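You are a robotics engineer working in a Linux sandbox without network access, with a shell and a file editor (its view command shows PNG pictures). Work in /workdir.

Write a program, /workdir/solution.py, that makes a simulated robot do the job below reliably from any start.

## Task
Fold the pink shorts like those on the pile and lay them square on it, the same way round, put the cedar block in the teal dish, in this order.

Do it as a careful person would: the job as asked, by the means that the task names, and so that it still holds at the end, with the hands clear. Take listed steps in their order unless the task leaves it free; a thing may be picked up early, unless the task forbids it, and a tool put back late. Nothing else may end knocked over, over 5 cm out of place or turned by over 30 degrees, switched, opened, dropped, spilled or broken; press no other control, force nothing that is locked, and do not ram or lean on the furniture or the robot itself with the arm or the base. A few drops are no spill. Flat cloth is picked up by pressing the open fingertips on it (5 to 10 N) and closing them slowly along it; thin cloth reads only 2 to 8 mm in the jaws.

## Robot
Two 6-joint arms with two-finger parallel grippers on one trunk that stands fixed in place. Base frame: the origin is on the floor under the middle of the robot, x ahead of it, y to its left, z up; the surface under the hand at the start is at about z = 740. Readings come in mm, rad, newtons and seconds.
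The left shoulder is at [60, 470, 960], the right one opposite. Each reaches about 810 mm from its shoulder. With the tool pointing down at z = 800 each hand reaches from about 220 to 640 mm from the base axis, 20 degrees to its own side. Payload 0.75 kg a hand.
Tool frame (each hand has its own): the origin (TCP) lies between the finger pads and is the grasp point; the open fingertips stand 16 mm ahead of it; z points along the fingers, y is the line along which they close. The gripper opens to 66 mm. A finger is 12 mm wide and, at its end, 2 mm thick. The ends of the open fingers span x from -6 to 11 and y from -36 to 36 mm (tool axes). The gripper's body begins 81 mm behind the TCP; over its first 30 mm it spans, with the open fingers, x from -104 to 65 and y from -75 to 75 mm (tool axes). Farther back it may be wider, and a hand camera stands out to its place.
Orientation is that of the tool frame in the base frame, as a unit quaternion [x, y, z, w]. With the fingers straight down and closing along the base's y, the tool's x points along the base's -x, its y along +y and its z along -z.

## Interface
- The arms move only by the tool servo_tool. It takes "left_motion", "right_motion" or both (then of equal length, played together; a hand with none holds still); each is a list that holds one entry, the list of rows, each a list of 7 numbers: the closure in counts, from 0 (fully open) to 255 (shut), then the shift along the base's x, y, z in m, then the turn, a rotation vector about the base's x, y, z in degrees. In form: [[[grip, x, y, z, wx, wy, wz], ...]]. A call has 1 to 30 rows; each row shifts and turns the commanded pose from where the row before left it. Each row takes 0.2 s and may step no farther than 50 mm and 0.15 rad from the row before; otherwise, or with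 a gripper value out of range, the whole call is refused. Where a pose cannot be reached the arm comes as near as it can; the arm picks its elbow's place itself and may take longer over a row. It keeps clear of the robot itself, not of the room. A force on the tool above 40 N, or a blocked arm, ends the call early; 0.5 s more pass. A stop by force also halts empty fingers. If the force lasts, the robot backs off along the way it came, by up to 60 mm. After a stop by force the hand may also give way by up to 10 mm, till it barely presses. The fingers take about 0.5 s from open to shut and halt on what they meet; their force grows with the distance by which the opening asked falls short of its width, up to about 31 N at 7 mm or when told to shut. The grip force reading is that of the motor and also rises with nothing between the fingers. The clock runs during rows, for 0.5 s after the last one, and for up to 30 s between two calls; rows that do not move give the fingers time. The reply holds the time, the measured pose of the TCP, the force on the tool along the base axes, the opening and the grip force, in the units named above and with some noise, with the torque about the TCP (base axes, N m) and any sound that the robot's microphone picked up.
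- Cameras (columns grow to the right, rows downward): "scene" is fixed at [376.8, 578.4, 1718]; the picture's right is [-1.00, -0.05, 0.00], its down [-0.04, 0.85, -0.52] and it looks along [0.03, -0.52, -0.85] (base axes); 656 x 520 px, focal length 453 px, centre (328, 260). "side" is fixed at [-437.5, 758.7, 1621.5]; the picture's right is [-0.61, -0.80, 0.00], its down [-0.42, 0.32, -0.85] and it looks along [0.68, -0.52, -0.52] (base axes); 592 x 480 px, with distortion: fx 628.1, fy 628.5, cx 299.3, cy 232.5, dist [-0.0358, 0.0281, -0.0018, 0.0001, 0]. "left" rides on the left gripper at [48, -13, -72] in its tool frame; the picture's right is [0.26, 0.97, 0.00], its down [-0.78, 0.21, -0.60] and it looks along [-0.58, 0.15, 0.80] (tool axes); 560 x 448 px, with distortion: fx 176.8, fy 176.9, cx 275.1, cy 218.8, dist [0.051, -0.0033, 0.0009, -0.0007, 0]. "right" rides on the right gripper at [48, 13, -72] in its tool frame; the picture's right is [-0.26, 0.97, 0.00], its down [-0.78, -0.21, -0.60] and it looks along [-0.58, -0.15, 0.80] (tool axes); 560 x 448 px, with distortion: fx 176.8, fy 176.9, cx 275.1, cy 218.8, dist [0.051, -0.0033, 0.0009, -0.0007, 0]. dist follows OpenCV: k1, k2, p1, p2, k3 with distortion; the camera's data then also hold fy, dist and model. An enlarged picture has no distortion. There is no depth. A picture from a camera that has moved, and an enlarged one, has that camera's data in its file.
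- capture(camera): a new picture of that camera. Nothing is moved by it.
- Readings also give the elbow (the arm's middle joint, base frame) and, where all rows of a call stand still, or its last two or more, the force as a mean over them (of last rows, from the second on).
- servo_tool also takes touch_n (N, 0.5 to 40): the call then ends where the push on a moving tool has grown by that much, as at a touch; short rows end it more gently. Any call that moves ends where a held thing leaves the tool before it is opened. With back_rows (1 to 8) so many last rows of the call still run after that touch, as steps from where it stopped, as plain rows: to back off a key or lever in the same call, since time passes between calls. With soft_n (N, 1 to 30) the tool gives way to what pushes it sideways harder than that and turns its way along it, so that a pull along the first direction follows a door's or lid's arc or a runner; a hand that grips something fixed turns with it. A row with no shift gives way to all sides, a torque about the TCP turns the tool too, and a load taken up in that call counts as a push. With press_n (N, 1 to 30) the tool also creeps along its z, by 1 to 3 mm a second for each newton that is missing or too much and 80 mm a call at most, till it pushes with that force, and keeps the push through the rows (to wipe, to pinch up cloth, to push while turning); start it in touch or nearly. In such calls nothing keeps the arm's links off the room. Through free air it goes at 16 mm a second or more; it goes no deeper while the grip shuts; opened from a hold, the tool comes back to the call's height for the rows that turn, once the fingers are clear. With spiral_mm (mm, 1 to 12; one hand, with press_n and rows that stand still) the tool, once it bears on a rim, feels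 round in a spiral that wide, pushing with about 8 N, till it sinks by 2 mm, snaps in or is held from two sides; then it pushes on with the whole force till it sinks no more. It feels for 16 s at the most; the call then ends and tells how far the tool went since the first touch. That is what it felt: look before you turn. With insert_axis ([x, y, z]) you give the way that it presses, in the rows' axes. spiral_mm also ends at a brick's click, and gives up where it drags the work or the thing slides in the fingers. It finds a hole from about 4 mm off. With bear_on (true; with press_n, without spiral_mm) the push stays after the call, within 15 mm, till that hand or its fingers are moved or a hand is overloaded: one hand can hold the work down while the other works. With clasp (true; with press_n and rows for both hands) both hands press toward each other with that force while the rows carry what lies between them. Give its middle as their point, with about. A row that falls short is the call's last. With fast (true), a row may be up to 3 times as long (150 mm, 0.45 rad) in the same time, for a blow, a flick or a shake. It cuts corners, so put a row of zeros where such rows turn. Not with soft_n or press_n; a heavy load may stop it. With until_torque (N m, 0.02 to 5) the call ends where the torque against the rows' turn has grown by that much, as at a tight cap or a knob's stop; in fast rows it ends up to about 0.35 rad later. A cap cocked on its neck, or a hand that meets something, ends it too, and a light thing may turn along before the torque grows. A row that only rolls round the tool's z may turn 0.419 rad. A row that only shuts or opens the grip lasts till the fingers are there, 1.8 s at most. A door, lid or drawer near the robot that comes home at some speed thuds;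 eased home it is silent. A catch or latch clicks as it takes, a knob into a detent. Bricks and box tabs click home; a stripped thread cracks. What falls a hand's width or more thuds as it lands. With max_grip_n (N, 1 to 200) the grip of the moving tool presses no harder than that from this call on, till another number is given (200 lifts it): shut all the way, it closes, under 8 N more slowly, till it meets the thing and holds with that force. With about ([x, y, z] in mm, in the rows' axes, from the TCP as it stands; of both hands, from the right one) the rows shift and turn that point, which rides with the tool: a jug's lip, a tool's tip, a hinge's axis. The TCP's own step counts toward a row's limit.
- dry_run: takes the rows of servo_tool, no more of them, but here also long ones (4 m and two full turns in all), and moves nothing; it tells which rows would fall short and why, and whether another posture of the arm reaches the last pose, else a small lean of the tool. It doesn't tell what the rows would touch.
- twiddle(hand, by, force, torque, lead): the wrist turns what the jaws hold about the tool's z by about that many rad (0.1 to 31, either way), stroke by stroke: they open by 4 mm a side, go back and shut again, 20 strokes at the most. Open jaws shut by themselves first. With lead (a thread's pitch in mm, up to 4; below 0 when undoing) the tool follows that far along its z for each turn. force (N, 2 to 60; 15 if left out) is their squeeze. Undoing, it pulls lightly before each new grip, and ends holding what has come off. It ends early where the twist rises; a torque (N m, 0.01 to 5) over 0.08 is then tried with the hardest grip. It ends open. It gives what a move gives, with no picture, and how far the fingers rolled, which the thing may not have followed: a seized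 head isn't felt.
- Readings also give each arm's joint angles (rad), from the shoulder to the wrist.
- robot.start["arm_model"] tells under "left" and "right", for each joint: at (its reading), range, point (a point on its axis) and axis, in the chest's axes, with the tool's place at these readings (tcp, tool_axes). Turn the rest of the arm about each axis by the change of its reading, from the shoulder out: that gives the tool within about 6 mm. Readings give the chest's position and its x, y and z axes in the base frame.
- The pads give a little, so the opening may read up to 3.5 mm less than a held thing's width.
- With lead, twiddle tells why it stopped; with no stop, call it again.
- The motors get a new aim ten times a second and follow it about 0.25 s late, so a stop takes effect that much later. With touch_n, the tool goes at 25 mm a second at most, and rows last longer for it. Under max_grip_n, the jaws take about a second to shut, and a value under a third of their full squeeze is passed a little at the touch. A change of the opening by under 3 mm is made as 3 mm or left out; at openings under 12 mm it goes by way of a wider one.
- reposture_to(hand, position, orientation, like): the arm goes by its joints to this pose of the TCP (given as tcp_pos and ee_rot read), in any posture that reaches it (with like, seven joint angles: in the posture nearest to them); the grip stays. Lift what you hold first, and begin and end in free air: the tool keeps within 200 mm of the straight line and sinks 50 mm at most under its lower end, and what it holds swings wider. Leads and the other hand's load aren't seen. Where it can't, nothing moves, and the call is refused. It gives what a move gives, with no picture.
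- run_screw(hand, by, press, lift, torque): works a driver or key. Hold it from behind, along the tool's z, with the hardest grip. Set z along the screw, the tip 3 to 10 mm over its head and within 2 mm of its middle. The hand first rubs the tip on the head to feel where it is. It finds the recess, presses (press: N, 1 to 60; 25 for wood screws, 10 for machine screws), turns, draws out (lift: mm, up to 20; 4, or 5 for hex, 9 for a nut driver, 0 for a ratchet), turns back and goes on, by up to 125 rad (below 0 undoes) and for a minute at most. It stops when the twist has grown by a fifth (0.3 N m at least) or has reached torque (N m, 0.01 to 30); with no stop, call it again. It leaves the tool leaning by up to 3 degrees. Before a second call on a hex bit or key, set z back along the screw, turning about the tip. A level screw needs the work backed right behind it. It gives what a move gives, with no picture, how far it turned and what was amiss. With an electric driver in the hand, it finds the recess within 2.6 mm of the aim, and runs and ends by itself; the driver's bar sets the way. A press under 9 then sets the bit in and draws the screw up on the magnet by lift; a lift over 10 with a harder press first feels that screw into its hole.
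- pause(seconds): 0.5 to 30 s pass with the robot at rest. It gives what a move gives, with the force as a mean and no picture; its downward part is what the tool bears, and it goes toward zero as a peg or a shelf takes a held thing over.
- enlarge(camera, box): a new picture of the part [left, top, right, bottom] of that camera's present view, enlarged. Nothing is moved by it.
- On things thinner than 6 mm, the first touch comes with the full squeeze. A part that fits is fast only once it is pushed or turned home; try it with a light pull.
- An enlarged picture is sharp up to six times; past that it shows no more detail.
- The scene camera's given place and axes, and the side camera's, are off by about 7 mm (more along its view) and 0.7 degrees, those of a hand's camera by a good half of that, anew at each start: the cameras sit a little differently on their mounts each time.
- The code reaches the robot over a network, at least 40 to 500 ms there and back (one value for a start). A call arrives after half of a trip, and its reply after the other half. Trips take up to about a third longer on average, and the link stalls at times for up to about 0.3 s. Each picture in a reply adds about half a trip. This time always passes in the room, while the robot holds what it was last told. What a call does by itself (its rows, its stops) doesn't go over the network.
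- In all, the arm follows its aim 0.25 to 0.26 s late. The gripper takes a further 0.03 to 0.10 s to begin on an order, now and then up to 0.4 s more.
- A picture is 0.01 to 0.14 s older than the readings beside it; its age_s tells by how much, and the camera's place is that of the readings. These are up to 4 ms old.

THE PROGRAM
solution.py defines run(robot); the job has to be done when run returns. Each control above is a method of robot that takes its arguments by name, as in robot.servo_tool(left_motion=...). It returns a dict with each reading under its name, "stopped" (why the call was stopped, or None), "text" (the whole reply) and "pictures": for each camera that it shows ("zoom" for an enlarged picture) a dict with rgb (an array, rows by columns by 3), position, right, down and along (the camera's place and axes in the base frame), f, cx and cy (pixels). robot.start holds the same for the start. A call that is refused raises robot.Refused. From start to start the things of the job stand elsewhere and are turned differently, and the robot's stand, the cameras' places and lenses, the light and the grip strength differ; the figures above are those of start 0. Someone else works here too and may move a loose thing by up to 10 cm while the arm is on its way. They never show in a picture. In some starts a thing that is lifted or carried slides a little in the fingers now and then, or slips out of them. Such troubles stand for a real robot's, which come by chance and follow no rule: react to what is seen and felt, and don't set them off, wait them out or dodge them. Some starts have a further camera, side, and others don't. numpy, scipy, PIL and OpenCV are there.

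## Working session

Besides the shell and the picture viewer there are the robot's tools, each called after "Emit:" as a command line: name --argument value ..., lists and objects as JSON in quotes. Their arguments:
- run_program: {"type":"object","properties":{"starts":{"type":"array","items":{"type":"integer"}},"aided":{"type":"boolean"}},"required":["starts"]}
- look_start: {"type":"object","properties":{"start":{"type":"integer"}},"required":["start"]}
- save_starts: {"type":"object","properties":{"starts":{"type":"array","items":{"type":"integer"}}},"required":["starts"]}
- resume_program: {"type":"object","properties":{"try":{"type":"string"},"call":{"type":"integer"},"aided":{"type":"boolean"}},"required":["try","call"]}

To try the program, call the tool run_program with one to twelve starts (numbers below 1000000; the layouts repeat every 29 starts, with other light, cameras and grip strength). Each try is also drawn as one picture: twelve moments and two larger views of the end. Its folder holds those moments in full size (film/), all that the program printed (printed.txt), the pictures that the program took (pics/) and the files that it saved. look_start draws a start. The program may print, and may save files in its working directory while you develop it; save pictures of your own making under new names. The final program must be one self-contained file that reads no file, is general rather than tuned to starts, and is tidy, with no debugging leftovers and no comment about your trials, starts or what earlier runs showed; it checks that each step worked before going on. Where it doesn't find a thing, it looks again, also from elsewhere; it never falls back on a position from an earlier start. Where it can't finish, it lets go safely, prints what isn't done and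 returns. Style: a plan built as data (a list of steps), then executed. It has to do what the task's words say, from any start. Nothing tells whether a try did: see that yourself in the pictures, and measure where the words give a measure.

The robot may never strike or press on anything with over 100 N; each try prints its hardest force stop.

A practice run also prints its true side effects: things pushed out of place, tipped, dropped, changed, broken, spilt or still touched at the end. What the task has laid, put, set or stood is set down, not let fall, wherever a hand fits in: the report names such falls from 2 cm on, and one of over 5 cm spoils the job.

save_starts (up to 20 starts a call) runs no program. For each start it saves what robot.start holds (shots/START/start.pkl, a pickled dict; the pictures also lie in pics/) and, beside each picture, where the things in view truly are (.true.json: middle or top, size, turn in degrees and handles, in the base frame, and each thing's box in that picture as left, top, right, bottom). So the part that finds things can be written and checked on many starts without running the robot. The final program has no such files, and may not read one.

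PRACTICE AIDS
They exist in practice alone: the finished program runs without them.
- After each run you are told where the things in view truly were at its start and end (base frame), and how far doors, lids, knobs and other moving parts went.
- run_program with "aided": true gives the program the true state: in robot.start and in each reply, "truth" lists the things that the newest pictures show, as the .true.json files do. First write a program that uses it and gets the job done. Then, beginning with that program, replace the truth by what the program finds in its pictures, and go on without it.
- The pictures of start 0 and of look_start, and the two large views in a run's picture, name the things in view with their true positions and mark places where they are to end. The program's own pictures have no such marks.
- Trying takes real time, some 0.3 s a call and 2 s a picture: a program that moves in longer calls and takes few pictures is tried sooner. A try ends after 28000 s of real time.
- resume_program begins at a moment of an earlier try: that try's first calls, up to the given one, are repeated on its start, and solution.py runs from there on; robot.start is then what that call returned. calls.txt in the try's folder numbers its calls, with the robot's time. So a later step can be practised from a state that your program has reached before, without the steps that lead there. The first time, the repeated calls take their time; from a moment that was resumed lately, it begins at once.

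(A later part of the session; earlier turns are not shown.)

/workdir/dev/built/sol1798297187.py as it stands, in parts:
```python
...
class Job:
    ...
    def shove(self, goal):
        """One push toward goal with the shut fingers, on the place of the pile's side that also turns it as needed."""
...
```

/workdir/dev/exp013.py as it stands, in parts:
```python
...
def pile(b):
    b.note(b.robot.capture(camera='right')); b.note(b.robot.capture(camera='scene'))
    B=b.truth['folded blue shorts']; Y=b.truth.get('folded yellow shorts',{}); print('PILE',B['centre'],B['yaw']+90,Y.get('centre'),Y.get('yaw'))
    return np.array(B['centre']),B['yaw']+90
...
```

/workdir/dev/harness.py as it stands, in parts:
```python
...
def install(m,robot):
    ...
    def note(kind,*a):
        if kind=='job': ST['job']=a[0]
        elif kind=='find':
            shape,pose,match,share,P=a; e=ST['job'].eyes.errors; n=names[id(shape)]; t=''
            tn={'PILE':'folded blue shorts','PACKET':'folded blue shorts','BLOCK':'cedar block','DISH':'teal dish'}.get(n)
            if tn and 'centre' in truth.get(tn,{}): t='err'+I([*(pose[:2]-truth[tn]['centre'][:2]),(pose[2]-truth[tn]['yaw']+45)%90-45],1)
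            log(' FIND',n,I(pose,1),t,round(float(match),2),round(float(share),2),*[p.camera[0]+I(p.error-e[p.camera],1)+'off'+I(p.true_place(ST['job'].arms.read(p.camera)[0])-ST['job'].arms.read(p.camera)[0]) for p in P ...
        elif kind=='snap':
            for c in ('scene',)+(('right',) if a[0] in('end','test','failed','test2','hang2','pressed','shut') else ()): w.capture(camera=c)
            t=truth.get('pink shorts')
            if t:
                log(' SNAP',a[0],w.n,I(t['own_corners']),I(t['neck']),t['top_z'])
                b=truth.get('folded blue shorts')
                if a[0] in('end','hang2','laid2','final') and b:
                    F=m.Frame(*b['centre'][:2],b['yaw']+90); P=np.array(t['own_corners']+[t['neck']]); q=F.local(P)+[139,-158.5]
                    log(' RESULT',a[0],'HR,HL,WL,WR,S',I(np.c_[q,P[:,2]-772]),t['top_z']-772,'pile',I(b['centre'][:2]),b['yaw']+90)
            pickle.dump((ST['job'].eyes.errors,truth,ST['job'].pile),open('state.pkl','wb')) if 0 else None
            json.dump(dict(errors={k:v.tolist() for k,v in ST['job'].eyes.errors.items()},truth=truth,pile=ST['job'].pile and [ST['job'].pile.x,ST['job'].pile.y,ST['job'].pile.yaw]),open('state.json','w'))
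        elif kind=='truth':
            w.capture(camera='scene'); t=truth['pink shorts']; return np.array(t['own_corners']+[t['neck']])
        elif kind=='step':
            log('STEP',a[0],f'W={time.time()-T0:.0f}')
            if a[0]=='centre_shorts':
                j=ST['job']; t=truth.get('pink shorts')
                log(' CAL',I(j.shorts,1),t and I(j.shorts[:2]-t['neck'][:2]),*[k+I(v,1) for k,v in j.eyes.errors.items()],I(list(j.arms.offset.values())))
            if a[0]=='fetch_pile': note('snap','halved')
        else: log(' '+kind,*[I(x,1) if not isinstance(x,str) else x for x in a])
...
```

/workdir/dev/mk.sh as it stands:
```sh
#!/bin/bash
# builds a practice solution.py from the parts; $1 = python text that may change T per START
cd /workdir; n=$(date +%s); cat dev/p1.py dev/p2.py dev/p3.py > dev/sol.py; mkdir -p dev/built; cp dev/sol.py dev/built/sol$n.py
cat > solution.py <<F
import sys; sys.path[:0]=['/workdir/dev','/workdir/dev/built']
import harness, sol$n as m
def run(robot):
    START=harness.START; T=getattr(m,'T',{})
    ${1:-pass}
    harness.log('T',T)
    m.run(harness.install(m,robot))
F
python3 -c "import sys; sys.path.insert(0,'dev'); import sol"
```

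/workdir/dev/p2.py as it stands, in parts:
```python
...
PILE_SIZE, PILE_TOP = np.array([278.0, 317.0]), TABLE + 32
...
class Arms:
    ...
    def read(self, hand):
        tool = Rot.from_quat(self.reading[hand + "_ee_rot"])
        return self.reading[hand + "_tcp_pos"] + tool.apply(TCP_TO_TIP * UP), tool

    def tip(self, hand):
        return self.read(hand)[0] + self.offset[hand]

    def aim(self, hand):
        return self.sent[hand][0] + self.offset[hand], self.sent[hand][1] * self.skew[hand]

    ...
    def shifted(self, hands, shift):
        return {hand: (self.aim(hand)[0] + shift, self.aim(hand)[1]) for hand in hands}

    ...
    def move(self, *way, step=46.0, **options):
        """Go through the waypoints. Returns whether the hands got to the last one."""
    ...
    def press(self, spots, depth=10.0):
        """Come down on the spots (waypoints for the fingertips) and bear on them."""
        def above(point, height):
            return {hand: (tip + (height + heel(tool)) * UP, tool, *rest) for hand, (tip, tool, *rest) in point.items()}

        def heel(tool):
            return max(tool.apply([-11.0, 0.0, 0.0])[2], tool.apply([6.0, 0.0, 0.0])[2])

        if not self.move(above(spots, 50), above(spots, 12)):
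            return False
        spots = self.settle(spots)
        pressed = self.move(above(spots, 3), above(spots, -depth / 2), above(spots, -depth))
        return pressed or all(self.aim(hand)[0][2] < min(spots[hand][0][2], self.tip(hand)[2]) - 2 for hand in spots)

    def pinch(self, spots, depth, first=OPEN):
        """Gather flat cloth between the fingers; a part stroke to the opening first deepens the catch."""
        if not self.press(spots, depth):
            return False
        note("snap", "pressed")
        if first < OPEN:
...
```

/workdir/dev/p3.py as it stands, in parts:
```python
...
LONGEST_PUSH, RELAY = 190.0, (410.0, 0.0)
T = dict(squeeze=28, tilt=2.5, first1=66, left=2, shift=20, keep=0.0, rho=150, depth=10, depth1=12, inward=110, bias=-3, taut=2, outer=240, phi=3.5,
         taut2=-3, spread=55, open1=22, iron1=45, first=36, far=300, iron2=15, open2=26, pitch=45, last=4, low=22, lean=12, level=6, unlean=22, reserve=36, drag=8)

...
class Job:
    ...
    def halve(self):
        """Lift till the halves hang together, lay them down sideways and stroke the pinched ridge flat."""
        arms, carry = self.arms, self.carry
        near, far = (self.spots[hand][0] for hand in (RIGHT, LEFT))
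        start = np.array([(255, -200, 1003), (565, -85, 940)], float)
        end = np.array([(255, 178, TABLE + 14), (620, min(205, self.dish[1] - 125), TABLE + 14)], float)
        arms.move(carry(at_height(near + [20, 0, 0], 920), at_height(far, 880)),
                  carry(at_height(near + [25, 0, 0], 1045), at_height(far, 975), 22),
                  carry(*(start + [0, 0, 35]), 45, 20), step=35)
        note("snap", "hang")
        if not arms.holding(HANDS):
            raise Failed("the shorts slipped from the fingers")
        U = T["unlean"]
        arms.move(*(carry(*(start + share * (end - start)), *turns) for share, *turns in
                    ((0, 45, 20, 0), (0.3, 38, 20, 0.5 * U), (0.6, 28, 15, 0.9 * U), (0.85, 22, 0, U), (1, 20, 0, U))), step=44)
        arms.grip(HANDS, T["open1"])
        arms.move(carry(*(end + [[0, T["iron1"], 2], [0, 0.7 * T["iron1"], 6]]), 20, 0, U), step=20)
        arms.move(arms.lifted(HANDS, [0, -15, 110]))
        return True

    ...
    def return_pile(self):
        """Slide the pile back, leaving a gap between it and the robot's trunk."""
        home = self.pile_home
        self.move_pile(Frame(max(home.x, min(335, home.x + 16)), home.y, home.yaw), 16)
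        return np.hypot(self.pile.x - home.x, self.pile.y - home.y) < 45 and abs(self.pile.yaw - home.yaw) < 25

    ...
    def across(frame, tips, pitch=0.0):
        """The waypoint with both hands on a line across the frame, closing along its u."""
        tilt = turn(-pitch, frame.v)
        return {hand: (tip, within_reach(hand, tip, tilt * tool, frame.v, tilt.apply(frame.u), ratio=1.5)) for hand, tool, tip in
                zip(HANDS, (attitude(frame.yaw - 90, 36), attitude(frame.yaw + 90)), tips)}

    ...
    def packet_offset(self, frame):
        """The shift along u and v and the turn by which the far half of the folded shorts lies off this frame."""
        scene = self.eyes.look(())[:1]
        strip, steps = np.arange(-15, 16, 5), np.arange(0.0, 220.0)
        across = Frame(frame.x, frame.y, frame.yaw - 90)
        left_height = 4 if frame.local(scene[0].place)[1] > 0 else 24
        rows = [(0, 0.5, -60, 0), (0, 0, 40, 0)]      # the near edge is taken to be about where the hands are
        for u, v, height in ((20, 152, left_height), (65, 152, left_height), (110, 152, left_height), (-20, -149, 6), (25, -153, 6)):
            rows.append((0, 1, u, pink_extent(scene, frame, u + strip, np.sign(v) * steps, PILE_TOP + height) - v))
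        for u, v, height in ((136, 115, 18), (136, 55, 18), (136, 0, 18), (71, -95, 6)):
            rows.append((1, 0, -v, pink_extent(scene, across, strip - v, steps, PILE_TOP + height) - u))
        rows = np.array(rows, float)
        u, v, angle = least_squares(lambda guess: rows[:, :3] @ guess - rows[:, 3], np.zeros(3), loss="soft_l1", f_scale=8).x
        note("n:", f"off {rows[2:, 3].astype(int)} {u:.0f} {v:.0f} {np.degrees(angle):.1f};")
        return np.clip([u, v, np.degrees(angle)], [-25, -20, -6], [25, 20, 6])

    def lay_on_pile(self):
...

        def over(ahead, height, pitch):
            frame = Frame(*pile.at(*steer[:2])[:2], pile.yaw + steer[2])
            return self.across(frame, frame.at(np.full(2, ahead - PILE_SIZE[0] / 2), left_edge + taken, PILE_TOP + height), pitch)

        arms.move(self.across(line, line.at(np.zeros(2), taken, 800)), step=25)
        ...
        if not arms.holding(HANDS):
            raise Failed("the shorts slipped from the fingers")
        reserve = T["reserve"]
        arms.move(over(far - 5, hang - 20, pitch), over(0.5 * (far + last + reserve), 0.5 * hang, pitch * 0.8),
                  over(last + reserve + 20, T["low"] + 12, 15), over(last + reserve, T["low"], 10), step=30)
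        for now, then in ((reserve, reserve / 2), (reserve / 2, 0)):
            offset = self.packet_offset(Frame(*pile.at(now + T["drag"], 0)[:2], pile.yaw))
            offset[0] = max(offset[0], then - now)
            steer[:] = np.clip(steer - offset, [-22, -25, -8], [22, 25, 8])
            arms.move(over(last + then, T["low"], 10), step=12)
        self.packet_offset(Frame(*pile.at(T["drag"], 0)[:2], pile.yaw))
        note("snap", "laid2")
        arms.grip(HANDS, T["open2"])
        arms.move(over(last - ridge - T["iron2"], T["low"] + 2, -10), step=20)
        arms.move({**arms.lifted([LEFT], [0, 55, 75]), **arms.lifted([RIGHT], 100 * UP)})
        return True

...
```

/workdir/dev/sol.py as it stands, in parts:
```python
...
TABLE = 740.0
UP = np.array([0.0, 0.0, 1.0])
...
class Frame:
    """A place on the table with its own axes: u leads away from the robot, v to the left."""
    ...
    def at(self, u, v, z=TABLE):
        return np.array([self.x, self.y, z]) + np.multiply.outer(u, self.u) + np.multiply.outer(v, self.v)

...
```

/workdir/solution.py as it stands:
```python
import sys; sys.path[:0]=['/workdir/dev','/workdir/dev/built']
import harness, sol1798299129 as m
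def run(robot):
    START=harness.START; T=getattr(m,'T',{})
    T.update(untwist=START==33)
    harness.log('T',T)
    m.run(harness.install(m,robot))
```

View /workdir/dev/v.png

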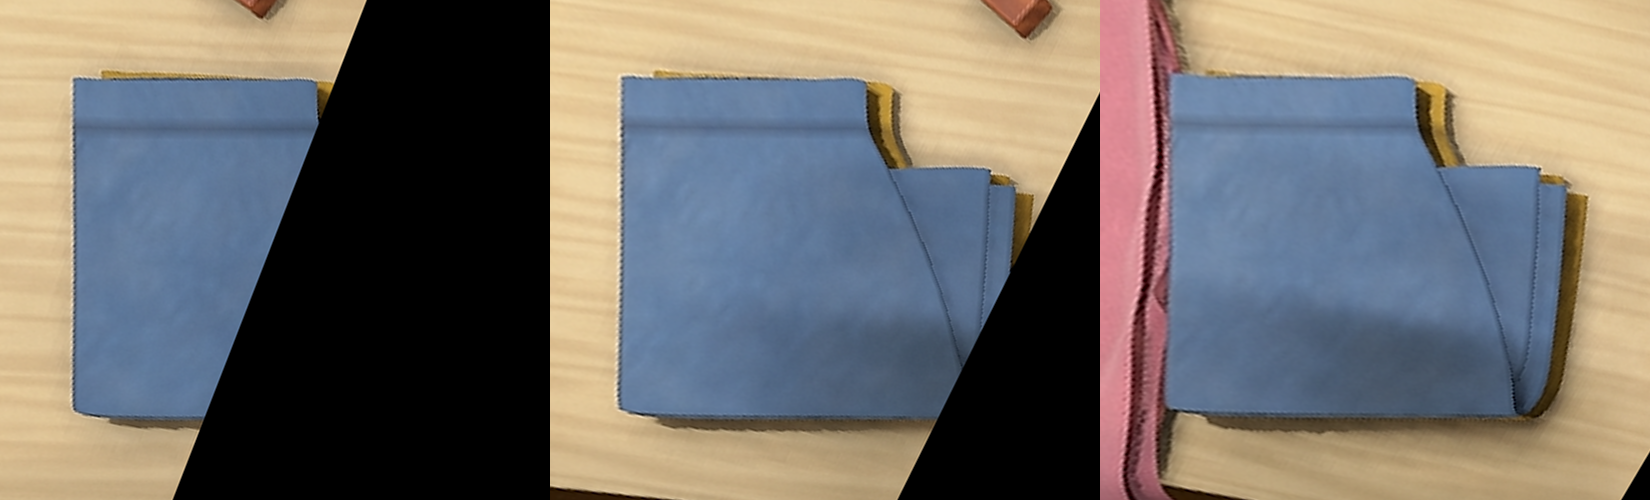

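```bash
cd /workdir; python3 - <<'E'
def rep(a,b):
    global s
    assert s.count(a)==1,a
    s=s.replace(a,b)
s=open('dev/p2.py').read()
rep('''        pressed = self.move(above(spots, 3), above(spots, -depth / 2), above(spots, -depth))
        return pressed or all(self.aim(hand)[0][2] < min(spots[hand][0][2], self.tip(hand)[2]) - 2 for hand in spots)
''','''        self.move(above(spots, 3), above(spots, -depth / 2), above(spots, -depth))
        for _ in range(3):
            lacks = {hand: depth + self.aim(hand)[0][2] - self.tip(hand)[2] for hand in spots}
            if max(lacks.values()) < 1.5:
                break
            self.move({hand: self.shifted([hand], -min(lack + 1, 7) * UP)[hand] for hand, lack in lacks.items() if lack > 0})
        return all(self.tip(hand)[2] < spots[hand][0][2] + 22 for hand in spots)
''')
rep('"""Come down on the spots (waypoints for the fingertips) and bear on them."""','"""Come down on the spots (waypoints for the fingertips) till the soft joints have given way by depth."""')
open('dev/p2.py','w').write(s)
s=open('dev/p3.py').read()
rep('reserve=36, drag=8','reserve=26, drag=3, raise_left=10'); rep('shift=20','shift=15')
rep('((20, 152, left_height), (65, 152, left_height), (110, 152, left_height),','((0, 152, left_height), (40, 152, left_height), (85, 152, left_height),')
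rep('[-22, -25, -8], [22, 25, 8]','[-16, -25, -8], [3, 25, 8]')
rep('''        def over(ahead, height, pitch):
            frame = Frame(*pile.at(*steer[:2])[:2], pile.yaw + steer[2])
            return self.across(frame, frame.at(np.full(2, ahead - PILE_SIZE[0] / 2), left_edge + taken, PILE_TOP + height), pitch)
''','''        def over(ahead, height, pitch, left_higher=0.0):
            frame = Frame(*pile.at(*steer[:2])[:2], pile.yaw + steer[2])
            tips = frame.at(np.full(2, ahead - PILE_SIZE[0] / 2), left_edge + taken, PILE_TOP + height)
            return self.across(frame, tips + np.outer([left_higher, 0], UP), pitch)
''')
rep('''        arms.move(over(last - ridge - T["iron2"], T["low"] + 2, -10), step=20)''','''        arms.move(over(last - 10, T["low"], 7, T["raise_left"]), over(last - ridge - T["iron2"], T["low"] + 2, -10, T["raise_left"]), step=20)''')
rep('''        end = np.array([(255, 178, TABLE + 14), (620, min(205, self.dish[1] - 125), TABLE + 14)], float)''','''        left = min(205, self.dish[1] - 125)
        end = np.array([(255, min(178, left - 20), TABLE + 14), (620, left, TABLE + 14)], float)''')
rep('home.x + 16)), home.y, home.yaw), 16)','home.x + 16)), home.y - 6, home.yaw), 17)')
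open('dev/p3.py','w').write(s)
E
dev/mk.sh; python3 dev/mock.py 3 23 0| cut -c1-120
```

```text
start 3 time 212
start 23 time 240
start 0 time 211
```

Emit:
run_program --starts '[33,3,7,28,37,26,10,19,23,0,5,21]' --aided true

```text
start 33: the program ran to its end; ended at 210 s after 198 calls; force stops 0; side effects: none; picture: runs/025_start33/film.png
truly, at the start (base frame, mm): pink shorts middle [476.0, 90.0, 743.0], its own corners (two of the hem, then the upper outer ends) [[238.0, -227.0, 746.0], [238.0, 407.0, 746.0], [718.0, 289.0, 746.0], [717.0, -105.0, 750.0]], the middle of its top edge [718.0, 90.0, 743.0], 100% lying open; cedar block middle [651.0, -271.0, 751.0], turned -57.0 degrees; teal dish top [627.0, 440.0, 744.0], turned -99.0 degrees; folded blue shorts middle [407.0, -418.0, 764.0], turned -89.0 degrees; folded yellow shorts middle [414.0, -424.0, 748.0], turned -91.0 degrees; teal dish middle [627.0, 440.0, 751.0], turned -99.0 degrees
truly, at the end (base frame, mm): pink shorts middle [401.0, -394.0, 782.0], its own corners (two of the hem, then the upper outer ends) [[459.0, -548.0, 773.0], [468.0, -566.0, 787.0], [567.0, -413.0, 773.0], [555.0, -433.0, 797.0]], the middle of its top edge [534.0, -243.0, 800.0], 31% lying open; cedar block middle [629.0, 443.0, 755.0], turned -4.0 degrees; teal dish top [627.0, 440.0, 744.0], turned -99.0 degrees; folded blue shorts middle [413.0, -411.0, 764.0], turned -89.0 degrees; folded yellow shorts middle [422.0, -409.0, 748.0], turned -91.0 degrees; teal dish middle [627.0, 440.0, 751.0], turned -99.0 degrees

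start 3: the program ran to its end; ended at 260 s after 184 calls; force stops 0; side effects: none; picture: runs/025_start3/film.png
truly, at the start (base frame, mm): pink shorts middle [426.0, 90.0, 743.0], its own corners (two of the hem, then the upper outer ends) [[188.0, -227.0, 746.0], [188.0, 407.0, 746.0], [668.0, 289.0, 746.0], [667.0, -105.0, 750.0]], the middle of its top edge [668.0, 90.0, 743.0], 100% lying open; cedar block middle [638.0, -433.0, 751.0], turned -116.0 degrees; teal dish top [612.0, 424.0, 744.0], turned -82.0 degrees; folded blue shorts middle [359.0, -423.0, 764.0], turned -89.0 degrees; folded yellow shorts middle [365.0, -428.0, 748.0], turned -92.0 degrees; teal dish middle [612.0, 424.0, 751.0], turned -82.0 degrees
truly, at the end (base frame, mm): pink shorts middle [357.0, -404.0, 782.0], its own corners (two of the hem, then the upper outer ends) [[400.0, -517.0, 773.0], [436.0, -566.0, 782.0], [519.0, -441.0, 775.0], [514.0, -439.0, 795.0]], the middle of its top edge [498.0, -249.0, 783.0], 31% lying open; cedar block middle [614.0, 417.0, 755.0], turned 174.0 degrees; teal dish top [612.0, 424.0, 744.0], turned -82.0 degrees; folded blue shorts middle [376.0, -417.0, 764.0], turned -86.0 degrees; folded yellow shorts middle [387.0, -406.0, 748.0], turned -89.0 degrees; teal dish middle [612.0, 424.0, 751.0], turned -82.0 degrees

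start 7: the program ran to its end; ended at 242 s after 201 calls; force stops 0; side effects: none; picture: runs/025_start7/film.png
truly, at the start (base frame, mm): pink shorts middle [476.0, 40.0, 743.0], its own corners (two of the hem, then the upper outer ends) [[238.0, -277.0, 746.0], [238.0, 357.0, 746.0], [718.0, 239.0, 746.0], [717.0, -155.0, 750.0]], the middle of its top edge [718.0, 40.0, 743.0], 100% lying open; cedar block middle [646.0, -395.0, 751.0], turned -134.0 degrees; teal dish top [451.0, 439.0, 744.0], turned -82.0 degrees; teal dish middle [451.0, 439.0, 751.0], turned -82.0 degrees; folded blue shorts middle [367.0, -443.0, 764.0], turned -84.0 degrees; folded yellow shorts middle [373.0, -448.0, 748.0], turned -87.0 degrees
truly, at the end (base frame, mm): pink shorts middle [340.0, -429.0, 782.0], its own corners (two of the hem, then the upper outer ends) [[396.0, -606.0, 773.0], [395.0, -612.0, 787.0], [482.0, -475.0, 773.0], [474.0, -486.0, 801.0]], the middle of its top edge [479.0, -292.0, 790.0], 30% lying open; cedar block middle [461.0, 441.0, 755.0], turned 178.0 degrees; teal dish top [451.0, 439.0, 744.0], turned -82.0 degrees; folded blue shorts middle [350.0, -455.0, 764.0], turned -90.0 degrees; folded yellow shorts middle [360.0, -454.0, 748.0], turned -93.0 degrees; teal dish middle [451.0, 439.0, 751.0], turned -82.0 degrees

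start 28: the program ran to its end; ended at 205 s after 194 calls; force stops 0; side effects: none; picture: runs/025_start28/film.png
truly, at the start (base frame, mm): pink shorts middle [426.0, 40.0, 743.0], its own corners (two of the hem, then the upper outer ends) [[188.0, -277.0, 746.0], [188.0, 357.0, 746.0], [668.0, 239.0, 746.0], [667.0, -155.0, 750.0]], the middle of its top edge [668.0, 40.0, 743.0], 100% lying open; cedar block middle [655.0, -400.0, 751.0], turned 0.0 degrees; teal dish top [550.0, 409.0, 744.0], turned -112.0 degrees; folded blue shorts middle [406.0, -473.0, 764.0], turned -90.0 degrees; teal dish middle [550.0, 409.0, 751.0], turned -112.0 degrees
truly, at the end (base frame, mm): pink shorts middle [394.0, -469.0, 781.0], its own corners (two of the hem, then the upper outer ends) [[465.0, -643.0, 772.0], [471.0, -642.0, 783.0], [544.0, -503.0, 774.0], [538.0, -510.0, 799.0]], the middle of its top edge [519.0, -318.0, 791.0], 31% lying open; cedar block middle [551.0, 413.0, 755.0], turned -7.0 degrees; teal dish top [550.0, 409.0, 744.0], turned -112.0 degrees; folded blue shorts middle [414.0, -486.0, 764.0], turned -90.0 degrees; folded yellow shorts middle [423.0, -485.0, 748.0], turned -92.0 degrees; teal dish middle [550.0, 409.0, 751.0], turned -112.0 degrees

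start 37: the program ran to its end; ended at 247 s after 203 calls; force stops 0; side effects: fs shorts is still touched; picture: runs/025_start37/film.png
truly, at the start (base frame, mm): pink shorts middle [426.0, -10.0, 743.0], its own corners (two of the hem, then the upper outer ends) [[188.0, -327.0, 746.0], [188.0, 307.0, 746.0], [668.0, 189.0, 746.0], [667.0, -205.0, 750.0]], the middle of its top edge [668.0, -10.0, 743.0], 100% lying open; cedar block middle [614.0, -477.0, 751.0], turned 45.0 degrees; teal dish top [555.0, 341.0, 744.0], turned -103.0 degrees; teal dish middle [555.0, 341.0, 751.0], turned -103.0 degrees
truly, at the end (base frame, mm): pink shorts middle [295.0, -487.0, 781.0], its own corners (two of the hem, then the upper outer ends) [[337.0, -652.0, 773.0], [354.0, -656.0, 781.0], [439.0, -563.0, 771.0], [439.0, -546.0, 800.0]], the middle of its top edge [460.0, -368.0, 779.0], 30% lying open; cedar block middle [552.0, 335.0, 755.0], turned -15.0 degrees; teal dish top [555.0, 341.0, 744.0], turned -103.0 degrees; folded blue shorts middle [311.0, -502.0, 764.0], turned -99.0 degrees; folded yellow shorts middle [318.0, -503.0, 748.0], turned -101.0 degrees; teal dish middle [555.0, 341.0, 751.0], turned -103.0 degrees

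start 26: the program ran to its end; ended at 213 s after 192 calls; force stops 0; side effects: none; picture: runs/025_start26/film.png
truly, at the start (base frame, mm): pink shorts middle [476.0, -10.0, 743.0], its own corners (two of the hem, then the upper outer ends) [[238.0, -327.0, 746.0], [238.0, 307.0, 746.0], [718.0, 189.0, 746.0], [717.0, -205.0, 750.0]], the middle of its top edge [718.0, -10.0, 743.0], 100% lying open; cedar block middle [635.0, -452.0, 751.0], turned -126.0 degrees; teal dish top [624.0, 378.0, 744.0], turned -103.0 degrees; folded blue shorts middle [413.0, -486.0, 764.0], turned -89.0 degrees
truly, at the end (base frame, mm): pink shorts middle [432.0, -473.0, 781.0], its own corners (two of the hem, then the upper outer ends) [[492.0, -632.0, 766.0], [507.0, -640.0, 773.0], [568.0, -544.0, 771.0], [554.0, -543.0, 800.0]], the middle of its top edge [581.0, -359.0, 786.0], 30% lying open; cedar block middle [622.0, 379.0, 755.0], turned 172.0 degrees; teal dish top [624.0, 378.0, 744.0], turned -103.0 degrees; folded blue shorts middle [419.0, -494.0, 764.0], turned -88.0 degrees; folded yellow shorts middle [428.0, -489.0, 748.0], turned -91.0 degrees; teal dish middle [624.0, 378.0, 751.0], turned -103.0 degrees

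start 10: the program ran to its end; ended at 241 s after 217 calls; force stops 0; side effects: none; picture: runs/025_start10/film.png
truly, at the start (base frame, mm): pink shorts middle [476.0, -60.0, 743.0], its own corners (two of the hem, then the upper outer ends) [[238.0, -377.0, 746.0], [238.0, 257.0, 746.0], [718.0, 139.0, 746.0], [717.0, -255.0, 750.0]], the middle of its top edge [718.0, -60.0, 743.0], 100% lying open; cedar block middle [615.0, -551.0, 751.0], turned 141.0 degrees; teal dish top [531.0, 336.0, 744.0], turned -76.0 degrees; folded blue shorts middle [410.0, -549.0, 764.0], turned -85.0 degrees; folded yellow shorts middle [417.0, -554.0, 748.0], turned -88.0 degrees; teal dish middle [531.0, 336.0, 751.0], turned -76.0 degrees
truly, at the end (base frame, mm): pink shorts middle [392.0, -549.0, 781.0], its own corners (two of the hem, then the upper outer ends) [[466.0, -699.0, 773.0], [494.0, -699.0, 773.0], [545.0, -608.0, 776.0], [546.0, -586.0, 798.0]], the middle of its top edge [535.0, -410.0, 778.0], 31% lying open; cedar block middle [535.0, 330.0, 755.0], turned 162.0 degrees; teal dish top [531.0, 336.0, 744.0], turned -76.0 degrees; folded blue shorts middle [414.0, -559.0, 764.0], turned -86.0 degrees; folded yellow shorts middle [428.0, -555.0, 748.0], turned -90.0 degrees; teal dish middle [531.0, 336.0, 751.0], turned -76.0 degrees

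start 19: the program ran to its end; ended at 407 s after 417 calls; force stops 0; side effects: none; picture: runs/025_start19/film.png
truly, at the start (base frame, mm): pink shorts middle [476.0, -60.0, 743.0], its own corners (two of the hem, then the upper outer ends) [[238.0, -377.0, 746.0], [238.0, 257.0, 746.0], [718.0, 139.0, 746.0], [717.0, -255.0, 750.0]], the middle of its top edge [718.0, -60.0, 743.0], 100% lying open; cedar block middle [721.0, -427.0, 751.0], turned -169.0 degrees; teal dish top [585.0, 321.0, 744.0], turned -84.0 degrees; folded blue shorts middle [391.0, -545.0, 764.0], turned -83.0 degrees; folded yellow shorts middle [398.0, -550.0, 748.0], turned -86.0 degrees; teal dish middle [585.0, 321.0, 751.0], turned -84.0 degrees
truly, at the end (base frame, mm): pink shorts middle [381.0, -527.0, 782.0], its own corners (two of the hem, then the upper outer ends) [[434.0, -686.0, 773.0], [438.0, -704.0, 783.0], [516.0, -609.0, 772.0], [505.0, -582.0, 806.0]], the middle of its top edge [532.0, -413.0, 776.0], 30% lying open; cedar block middle [583.0, 322.0, 755.0], turned 163.0 degrees; teal dish top [585.0, 321.0, 744.0], turned -84.0 degrees; folded blue shorts middle [382.0, -551.0, 764.0], turned -85.0 degrees; folded yellow shorts middle [391.0, -549.0, 748.0], turned -88.0 degrees; teal dish middle [585.0, 321.0, 751.0], turned -84.0 degrees

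start 23: the program ran to its end; ended at 305 s after 193 calls; force stops 0; side effects: none; picture: runs/025_start23/film.png
truly, at the start (base frame, mm): pink shorts middle [426.0, -60.0, 743.0], its own corners (two of the hem, then the upper outer ends) [[188.0, -377.0, 746.0], [188.0, 257.0, 746.0], [668.0, 139.0, 746.0], [667.0, -255.0, 750.0]], the middle of its top edge [668.0, -60.0, 743.0], 100% lying open; cedar block middle [629.0, -427.0, 751.0], turned 170.0 degrees; teal dish top [586.0, 275.0, 744.0], turned -64.0 degrees; folded blue shorts middle [380.0, -547.0, 764.0], turned -93.0 degrees; folded yellow shorts middle [386.0, -553.0, 748.0], turned -96.0 degrees
truly, at the end (base frame, mm): pink shorts middle [362.0, -534.0, 781.0], its own corners (two of the hem, then the upper outer ends) [[393.0, -652.0, 773.0], [428.0, -709.0, 776.0], [514.0, -608.0, 777.0], [517.0, -564.0, 795.0]], the middle of its top edge [517.0, -409.0, 773.0], 32% lying open; cedar block middle [595.0, 267.0, 755.0], turned 159.0 degrees; teal dish top [586.0, 275.0, 744.0], turned -64.0 degrees; folded blue shorts middle [382.0, -555.0, 764.0], turned -96.0 degrees; folded yellow shorts middle [392.0, -555.0, 748.0], turned -98.0 degrees; teal dish middle [586.0, 275.0, 751.0], turned -64.0 degrees

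start 0: the program ran to its end; ended at 204 s after 193 calls; force stops 0; side effects: none; picture: runs/025_start0/film.png
truly, at the start (base frame, mm): pink shorts middle [426.0, 90.0, 743.0], its own corners (two of the hem, then the upper outer ends) [[188.0, -227.0, 746.0], [188.0, 407.0, 746.0], [668.0, 289.0, 746.0], [667.0, -105.0, 750.0]], the middle of its top edge [668.0, 90.0, 743.0], 100% lying open; cedar block middle [622.0, -364.0, 751.0], turned 84.0 degrees; teal dish top [558.0, 427.0, 744.0], turned -95.0 degrees; folded blue shorts middle [311.0, -415.0, 764.0], turned -91.0 degrees; folded yellow shorts middle [317.0, -420.0, 748.0], turned -94.0 degrees; teal dish middle [558.0, 427.0, 751.0], turned -95.0 degrees
truly, at the end (base frame, mm): pink shorts middle [330.0, -402.0, 782.0], its own corners (two of the hem, then the upper outer ends) [[401.0, -555.0, 773.0], [408.0, -570.0, 778.0], [471.0, -479.0, 774.0], [466.0, -469.0, 798.0]], the middle of its top edge [487.0, -286.0, 781.0], 30% lying open; cedar block middle [566.0, 423.0, 755.0], turned -5.0 degrees; teal dish top [558.0, 427.0, 744.0], turned -95.0 degrees; folded blue shorts middle [339.0, -426.0, 764.0], turned -93.0 degrees; folded yellow shorts middle [347.0, -424.0, 748.0], turned -95.0 degrees; teal dish middle [558.0, 427.0, 751.0], turned -95.0 degrees

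start 5: the program ran to its end; ended at 275 s after 207 calls; force stops 0; side effects: none; picture: runs/025_start5/film.png
truly, at the start (base frame, mm): pink shorts middle [426.0, 90.0, 743.0], its own corners (two of the hem, then the upper outer ends) [[188.0, -227.0, 746.0], [188.0, 407.0, 746.0], [668.0, 289.0, 746.0], [667.0, -105.0, 750.0]], the middle of its top edge [668.0, 90.0, 743.0], 100% lying open; cedar block middle [659.0, -393.0, 751.0], turned -101.0 degrees; teal dish top [521.0, 498.0, 744.0], turned -113.0 degrees; folded blue shorts middle [310.0, -417.0, 764.0], turned -89.0 degrees; folded yellow shorts middle [317.0, -423.0, 748.0], turned -92.0 degrees; teal dish middle [521.0, 498.0, 751.0], turned -113.0 degrees
truly, at the end (base frame, mm): pink shorts middle [319.0, -406.0, 781.0], its own corners (two of the hem, then the upper outer ends) [[380.0, -561.0, 773.0], [395.0, -577.0, 780.0], [474.0, -464.0, 764.0], [462.0, -446.0, 804.0]], the middle of its top edge [470.0, -271.0, 780.0], 32% lying open; cedar block middle [514.0, 499.0, 755.0], turned -176.0 degrees; teal dish top [521.0, 498.0, 744.0], turned -113.0 degrees; folded blue shorts middle [334.0, -427.0, 764.0], turned -93.0 degrees; folded yellow shorts middle [343.0, -425.0, 748.0], turned -96.0 degrees; teal dish middle [521.0, 498.0, 751.0], turned -113.0 degrees

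start 21: the program ran to its end; ended at 273 s after 215 calls; force stops 0; side effects: none; picture: runs/025_start21/film.png
truly, at the start (base frame, mm): pink shorts middle [426.0, 40.0, 743.0], its own corners (two of the hem, then the upper outer ends) [[188.0, -277.0, 746.0], [188.0, 357.0, 746.0], [668.0, 239.0, 746.0], [667.0, -155.0, 750.0]], the middle of its top edge [668.0, 40.0, 743.0], 100% lying open; cedar block middle [719.0, -252.0, 751.0], turned -98.0 degrees; teal dish top [638.0, 364.0, 744.0], turned -117.0 degrees; folded blue shorts middle [342.0, -457.0, 764.0], turned -80.0 degrees; folded yellow shorts middle [349.0, -462.0, 748.0], turned -83.0 degrees; teal dish middle [638.0, 364.0, 751.0], turned -117.0 degrees
truly, at the end (base frame, mm): pink shorts middle [334.0, -445.0, 780.0], its own corners (two of the hem, then the upper outer ends) [[391.0, -600.0, 773.0], [403.0, -609.0, 780.0], [471.0, -508.0, 742.0], [486.0, -494.0, 784.0]], the middle of its top edge [481.0, -316.0, 745.0], 31% lying open; cedar block middle [632.0, 362.0, 755.0], turned 168.0 degrees; teal dish top [637.0, 364.0, 744.0], turned -117.0 degrees; folded blue shorts middle [321.0, -466.0, 764.0], turned -85.0 degrees; folded yellow shorts middle [331.0, -462.0, 748.0], turned -88.0 degrees; teal dish middle [637.0, 364.0, 751.0], turned -117.0 degrees
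```

```bash
cd /workdir; cat > dev/s2.sh <<'E'
python3 /workdir/dev/sum.py $1 '!rn' ${@:2} | sed -e 's/gaps[^;]*;//g' -e 's/tilt 2.5 first 66//g' -e 's/shove[^;]*;/s/g' -e 's/<[0-9]* pinch[^>]*left the tool>//g' -e 's/off \[[^]]*\]/o/g' -e 's/ pile \[/ [/' | tr -s ' '
E
bash dev/s2.sh 025; python3 dev/mv.py pack 4 400 025 end
```

```text
0 retreat [26 30]; s s o 0 7 3.3; o 3 5 3.0; o 3 -2 -0.2; <117 lay_on_pile:849 left hand , : row 4 (row 4: the arm would meet the robot's body; short by 6.0 mm and 0.03> RES [[207,-282,1],[214,-296,7],[272,-203,2],[267,-192,26],[280,-10,10]] 37.0 [356,-195] 4.0 o 3 -2 0.5; s s
3 retreat [26 38]; s o 3 5 0.4; o 7 2 0.7; o 4 -3 -1.2; RES [[159,-256,1],[192,-306,10],[283,-186,2],[278,-184,23],[273,6,12]] 35.0 [413,-221] 7.0 o 1 2 0.8; s s
5 retreat [32 38]; s s o 4 14 3.5; o 6 8 1.6; o 3 0 -1.0; <117 lay_on_pile:849 left hand , : row 4 (row 4: the arm would meet the robot's body; short by 15.0 mm and 0.1> RES [[192,-289,1],[208,-304,8],[280,-188,-8],[269,-170,32],[270,5,9]] 34.0 [353,-219] 4.0 o -1 1 1.9; s s
7 retreat [26 36]; s s o 6 -17 -0.4; o 4 -8 -3.0; o -0 -0 -1.3; RES [[186,-307,1],[184,-313,15],[272,-177,1],[263,-186,30],[268,6,20]] 32.0 [399,-220] 10.0 o 1 1 -0.8; s s back 17;
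10 retreat [28 36]; s s o 12 0 -0.5; o 1 -0 0.3; o 3 -3 -0.7; RES [[183,-299,1],[210,-301,1],[268,-214,5],[270,-192,26],[272,-16,6]] 31.0 [421,-194] 10.0 o 3 -1 0.3; s s back 25;
19 retreat [32 30]; s s o 12 -14 -0.3; o 7 -12 -4.3; o 8 -8 -6.2; <117 lay_on_pile:849 left hand , : row 4 (row 4: the arm would meet the robot's body; short by 15.0 mm and 0.1> RES [[178,-297,1],[182,-314,13],[268,-228,0],[259,-197,35],[301,-32,3]] 42.0 [400,-213] 16.0 o 11 -6 -6.1; s s back 28;
21 retreat [22 44]; s s o -4 -8 -0.4; o 5 -4 -1.7; o 9 -1 -3.1; RES [[197,-297,1],[208,-308,9],[289,-214,-28],[301,-199,15],[299,-18,-27]] 30.0 [387,-208] 4.0 o 10 -1 -2.9; s s back 36;
23 retreat [24 38]; s s o -4 -14 -3.3; o 4 -9 -4.8; o 3 1 -2.1; RES [[159,-254,1],[199,-307,3],[275,-198,6],[274,-154,23],[261,0,3]] 38.0 [423,-245] 9.0 o -9 7 1.8; s s
26 retreat [28 44]; s s o -11 -13 0.6; o 1 -6 -1.2; o 10 -2 -3.1; RES [[207,-295,-3],[220,-303,5],[285,-208,0],[271,-207,29],[305,-24,14]] 33.0 [417,-190] 11.0 o 11 -1 -3.3; s s
28 retreat [46 40]; s s o 4 5 -3.5; o -1 1 -2.7; o 5 -1 -2.2; RES [[189,-315,0],[195,-315,11],[268,-175,2],[263,-183,27],[244,8,21]] 30.0 [428,-226] 11.0 o -1 2 1.2; s s
33 retreat [38 32]; s o 24 -3 -3.9; o 17 -6 -6.2; o 16 -2 -3.2; RES [[181,-294,1],[190,-314,15],[292,-163,2],[280,-182,26],[262,5,31]] 37.0 [423,-220] 10.0 o 7 3 -3.4; s s
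37 retreat [30 46]; s s o 7 8 -2.9; o -1 2 -2.5; o 3 -1 -0.7; RES [[182,-303,1],[198,-306,12],[270,-202,1],[267,-185,31],[263,-6,9]] 31.0 [401,-219] 8.0 o 4 -2 -0.4; s s back 28;
```

View /workdir/dev/v.png

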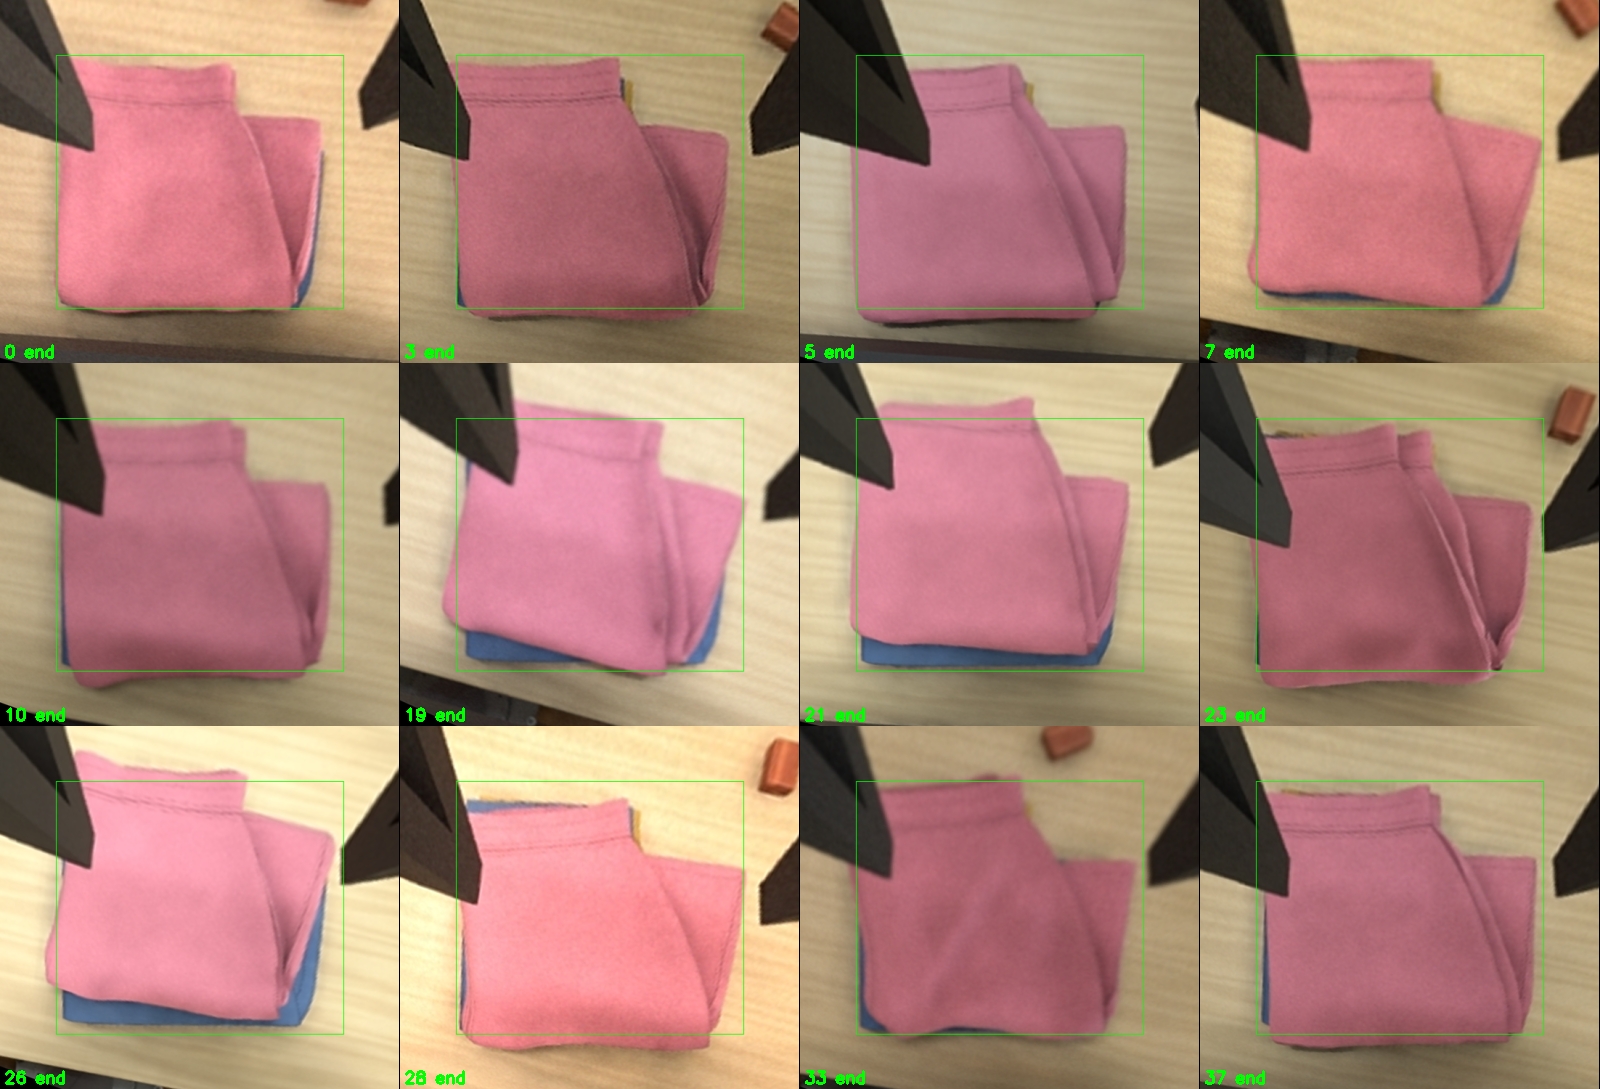

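```bash
cd /workdir; for s in 19 26 21; do echo == $s; awk '/STEP measure_pile/,/STEP see_packet/' runs/025_start$s/log.txt | grep -E 'FIND|pinch|lay_on|RESULT|n: ' | sed -e 's/ g=[^ ]*//g' -e 's/ M\[[^ ]*//g' -e 's/ tilt=[^ ]*//g' -e 's/ a\[[^ ]*//g' -e 's/ t=[^ ]*//' -e 's/ [lr]\[[^ ]*off/ off/g' -e 's/lay_on_pile/L/' -e 's/HR,HL,WL,WR,S//'| cut -c1-150 | awk '!/pinch/ || (++n==5)'; done; python3 dev/mv.py spack 3 500 025 laid2,end 19 21 26
```

```text
== 19
 FIND PILE [402.2,-214.9,13.9] err[1.2,-1.9,-1.1] 0.78 0.94 off[2,9,10] off[2,-12,5]
 FIND HALVED [672.2,208.6,-6.0,-15.5,25.6]  0.7 0.73 off[10,3,9] off[-2,-8,4]
96 pinch:448 l[414,183,741] e[-1,2,8] F[0,0,5] w=7.6 r[381,5,747] e[2,5,15] F[-4,-6,13] w=7.9 
STEP L W=723
99 L:829 l[405,183,796] e[-5,1,-4] F[9,-6,-9] w=2.7 r[374,1,781] e[-6,-6,-19] F[17,25,-4] w=7.0 
102 L:831 l[406,184,1036] e[-4,2,-10] F[1,-2,-7] w=2.9 r[380,11,1029] e[-1,5,-17] F[-1,-5,-8] w=6.8 
103 L:834 l[528,-66,1013] e[-4,1,-4] F[-8,11,0] w=2.7 r[570,-238,1013] e[-4,3,-4] F[-2,1,2] w=6.8 
 RESULT hang2  [[292,-280,68],[310,-302,64],[297,-226,13],[375,-214,39],[356,-49,-8]] 273.0 pile [401,-213] 15.0
106 L:839 l[319,-118,801] e[7,5,7] F[2,-2,4] w=2.7 r[357,-293,801] e[2,2,7] F[2,1,3] w=6.8 
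 n: off [-15 -21 -26  -2  -9 -18  17  11  17] 12 -14 -0.3;
109 L:845 l[295,-111,793] e[11,5,-1] F[7,-14,-2] w=2.7 r[327,-288,795] e[-1,0,1] F[9,7,-4] w=6.8 
 n: off [-11 -20 -27  -3  -9  -5  16  10   0] 7 -12 -4.3;
112 L:845 l[272,-113,793] e[13,5,-1] F[6,-12,-2] w=2.5 r[314,-288,794] e[-1,-1,0] F[9,6,-6] w=6.8 
 n: off [ -7 -16 -24   3  -8  16  17   9  -2] 8 -8 -6.2;
 RESULT laid2  [[177,-296,1],[181,-313,14],[267,-227,0],[259,-196,34],[299,-33,7]] 57.0 pile [401,-213] 16.0
116 L:848 l[259,-113,790] e[0,4,-4] F[2,-10,-1] w=25.8 r[314,-287,794] e[-1,-1,0] F[6,5,-5] w=25.8 
117 L:849 l[218,-123,788] e[15,14,-18] F[3,-11,-7] w=25.5 r[256,-306,801] e[-4,0,5] F[-7,-5,1] w=25.8 !! left hand out of reach, approached as far as 
118 L:850 l[217,-75,871] e[-1,-7,7] F[4,-12,-5] w=25.6 r[254,-307,893] e[-5,-2,-3] F[-1,0,-7] w=25.8 
== 26
 FIND PILE [420.2,-188.5,10.1] err[2.2,2.5,-0.9] 0.82 0.99 off[1,11,5] off[1,-5,4]
 FIND HALVED [659.8,233.9,-6.5,-12.1,-8.4]  0.81 0.72 off[7,13,-2] off[0,2,-1]
95 pinch:448 l[402,191,748] e[2,-2,10] F[0,2,13] w=7.7 r[373,31,747] e[6,3,14] F[5,8,13] w=6.4 
STEP L W=726
98 L:829 l[392,191,794] e[-2,0,-6] F[9,-6,-10] w=6.6 r[362,28,782] e[-5,-6,-18] F[8,15,-7] w=6.3 
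101 L:831 l[393,191,1035] e[-1,1,-11] F[3,0,-7] w=6.5 r[370,36,1025] e[3,2,-21] F[4,11,-3] w=6.2 
102 L:834 l[562,-66,1008] e[-1,3,-9] F[-9,11,-1] w=6.5 r[586,-225,1011] e[-5,1,-6] F[-10,-5,-3] w=6.2 
 RESULT hang2  [[260,-257,55],[288,-294,43],[333,-210,1],[362,-213,29],[392,-55,9]] 266.0 pile [418,-191] 11.0
105 L:839 l[352,-102,800] e[12,6,6] F[4,-3,6] w=6.6 r[369,-265,802] e[2,0,8] F[0,-1,2] w=6.3 
 n: off [-29 -17 -24  13   1 -14 -13 -15  11] -11 -13 0.6;
108 L:845 l[342,-91,796] e[14,4,2] F[10,-14,2] w=6.8 r[357,-254,800] e[2,-1,6] F[3,1,1] w=6.2 
 n: off [-12 -12 -20  20   9   5  -4  -4  18] 1 -6 -1.2;
111 L:845 l[331,-89,797] e[18,5,3] F[11,-12,2] w=6.9 r[341,-253,795] e[0,-3,1] F[8,5,-5] w=6.3 
 n: off [ -7  -8 -16  22  18  23   5   0  20] 10 -2 -3.1;
 RESULT laid2  [[207,-295,-3],[220,-303,5],[286,-210,0],[272,-211,26],[310,-29,8]] 56.0 pile [417,-190] 11.0
115 L:848 l[333,-89,798] e[21,5,4] F[-2,4,-1] w=25.6 r[340,-253,795] e[-1,-3,1] F[5,4,-5] w=26.4 
116 L:849 l[255,-101,795] e[0,4,-11] F[3,-8,-6] w=25.6 r[280,-262,801] e[-3,0,5] F[-7,-4,1] w=26.3 
117 L:850 l[254,-50,870] e[0,1,-11] F[5,-12,-6] w=25.6 r[278,-263,895] e[-6,-2,-1] F[0,2,-5] w=26.3 
== 21
 FIND PILE [388.0,-203.8,5.0] err[-0.0,4.2,1.0] 0.8 0.96 off[0,1,-3] off[-2,-4,3]
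 FIND HALVED [687.0,205.8,-9.1,-3.3,-2.6]  0.71 0.68 off[12,2,-2] off[1,-7,-9]
95 pinch:448 l[430,182,753] e[6,-2,14] F[0,1,14] w=7.0 r[388,18,747] e[5,4,15] F[4,7,16] w=8.8 
STEP L W=741
98 L:829 l[418,184,793] e[-4,1,-7] F[9,-5,-8] w=4.9 r[380,14,778] e[-5,-7,-22] F[2,3,-6] w=7.8 
101 L:831 l[422,185,1032] e[1,2,-14] F[0,0,-7] w=4.7 r[386,22,1020] e[1,2,-26] F[2,4,-6] w=7.5 
102 L:834 l[537,-92,1006] e[-3,1,-11] F[-13,19,-3] w=4.7 r[551,-258,1013] e[-4,1,-4] F[-4,-3,0] w=7.3 
 RESULT hang2  [[275,-290,76],[308,-301,68],[300,-210,-16],[359,-207,0],[304,-38,-23]] 265.0 pile [388,-208] 4.0
105 L:839 l[324,-111,800] e[9,2,6] F[2,-1,4] w=4.7 r[334,-278,800] e[4,0,6] F[2,0,3] w=7.3 
 n: off [-10 -11 -14  -2  -4  -5  -3  -7   2] -4 -8 -0.4;
108 L:845 l[317,-106,796] e[13,1,2] F[10,-14,2] w=4.7 r[322,-274,796] e[3,-1,2] F[6,3,-2] w=7.3 
 n: off [ -6  -7 -11   2  -1   5   9   4   4] 5 -4 -1.7;
111 L:845 l[301,-104,795] e[18,4,1] F[8,-11,1] w=4.7 r[304,-273,795] e[1,-1,1] F[8,7,-4] w=7.3 
 n: off [-2 -5 -7  3  1 10 16 12  0] 9 -1 -3.1;
 RESULT laid2  [[197,-297,1],[207,-307,9],[287,-214,-29],[300,-201,14],[301,-21,-27]] 53.0 pile [387,-208] 4.0
115 L:848 l[284,-106,791] e[1,1,-3] F[4,-5,0] w=25.7 r[303,-273,795] e[0,-1,1] F[5,3,-5] w=26.5 
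116 L:849 l[224,-110,796] e[0,4,-10] F[2,-5,-3] w=25.7 r[243,-281,799] e[-2,-1,3] F[-4,-2,1] w=26.5 
117 L:850 l[222,-59,870] e[-2,1,-11] F[5,-12,-5] w=25.7 r[241,-282,892] e[-4,-3,-4] F[1,0,-5] w=26.5 
```

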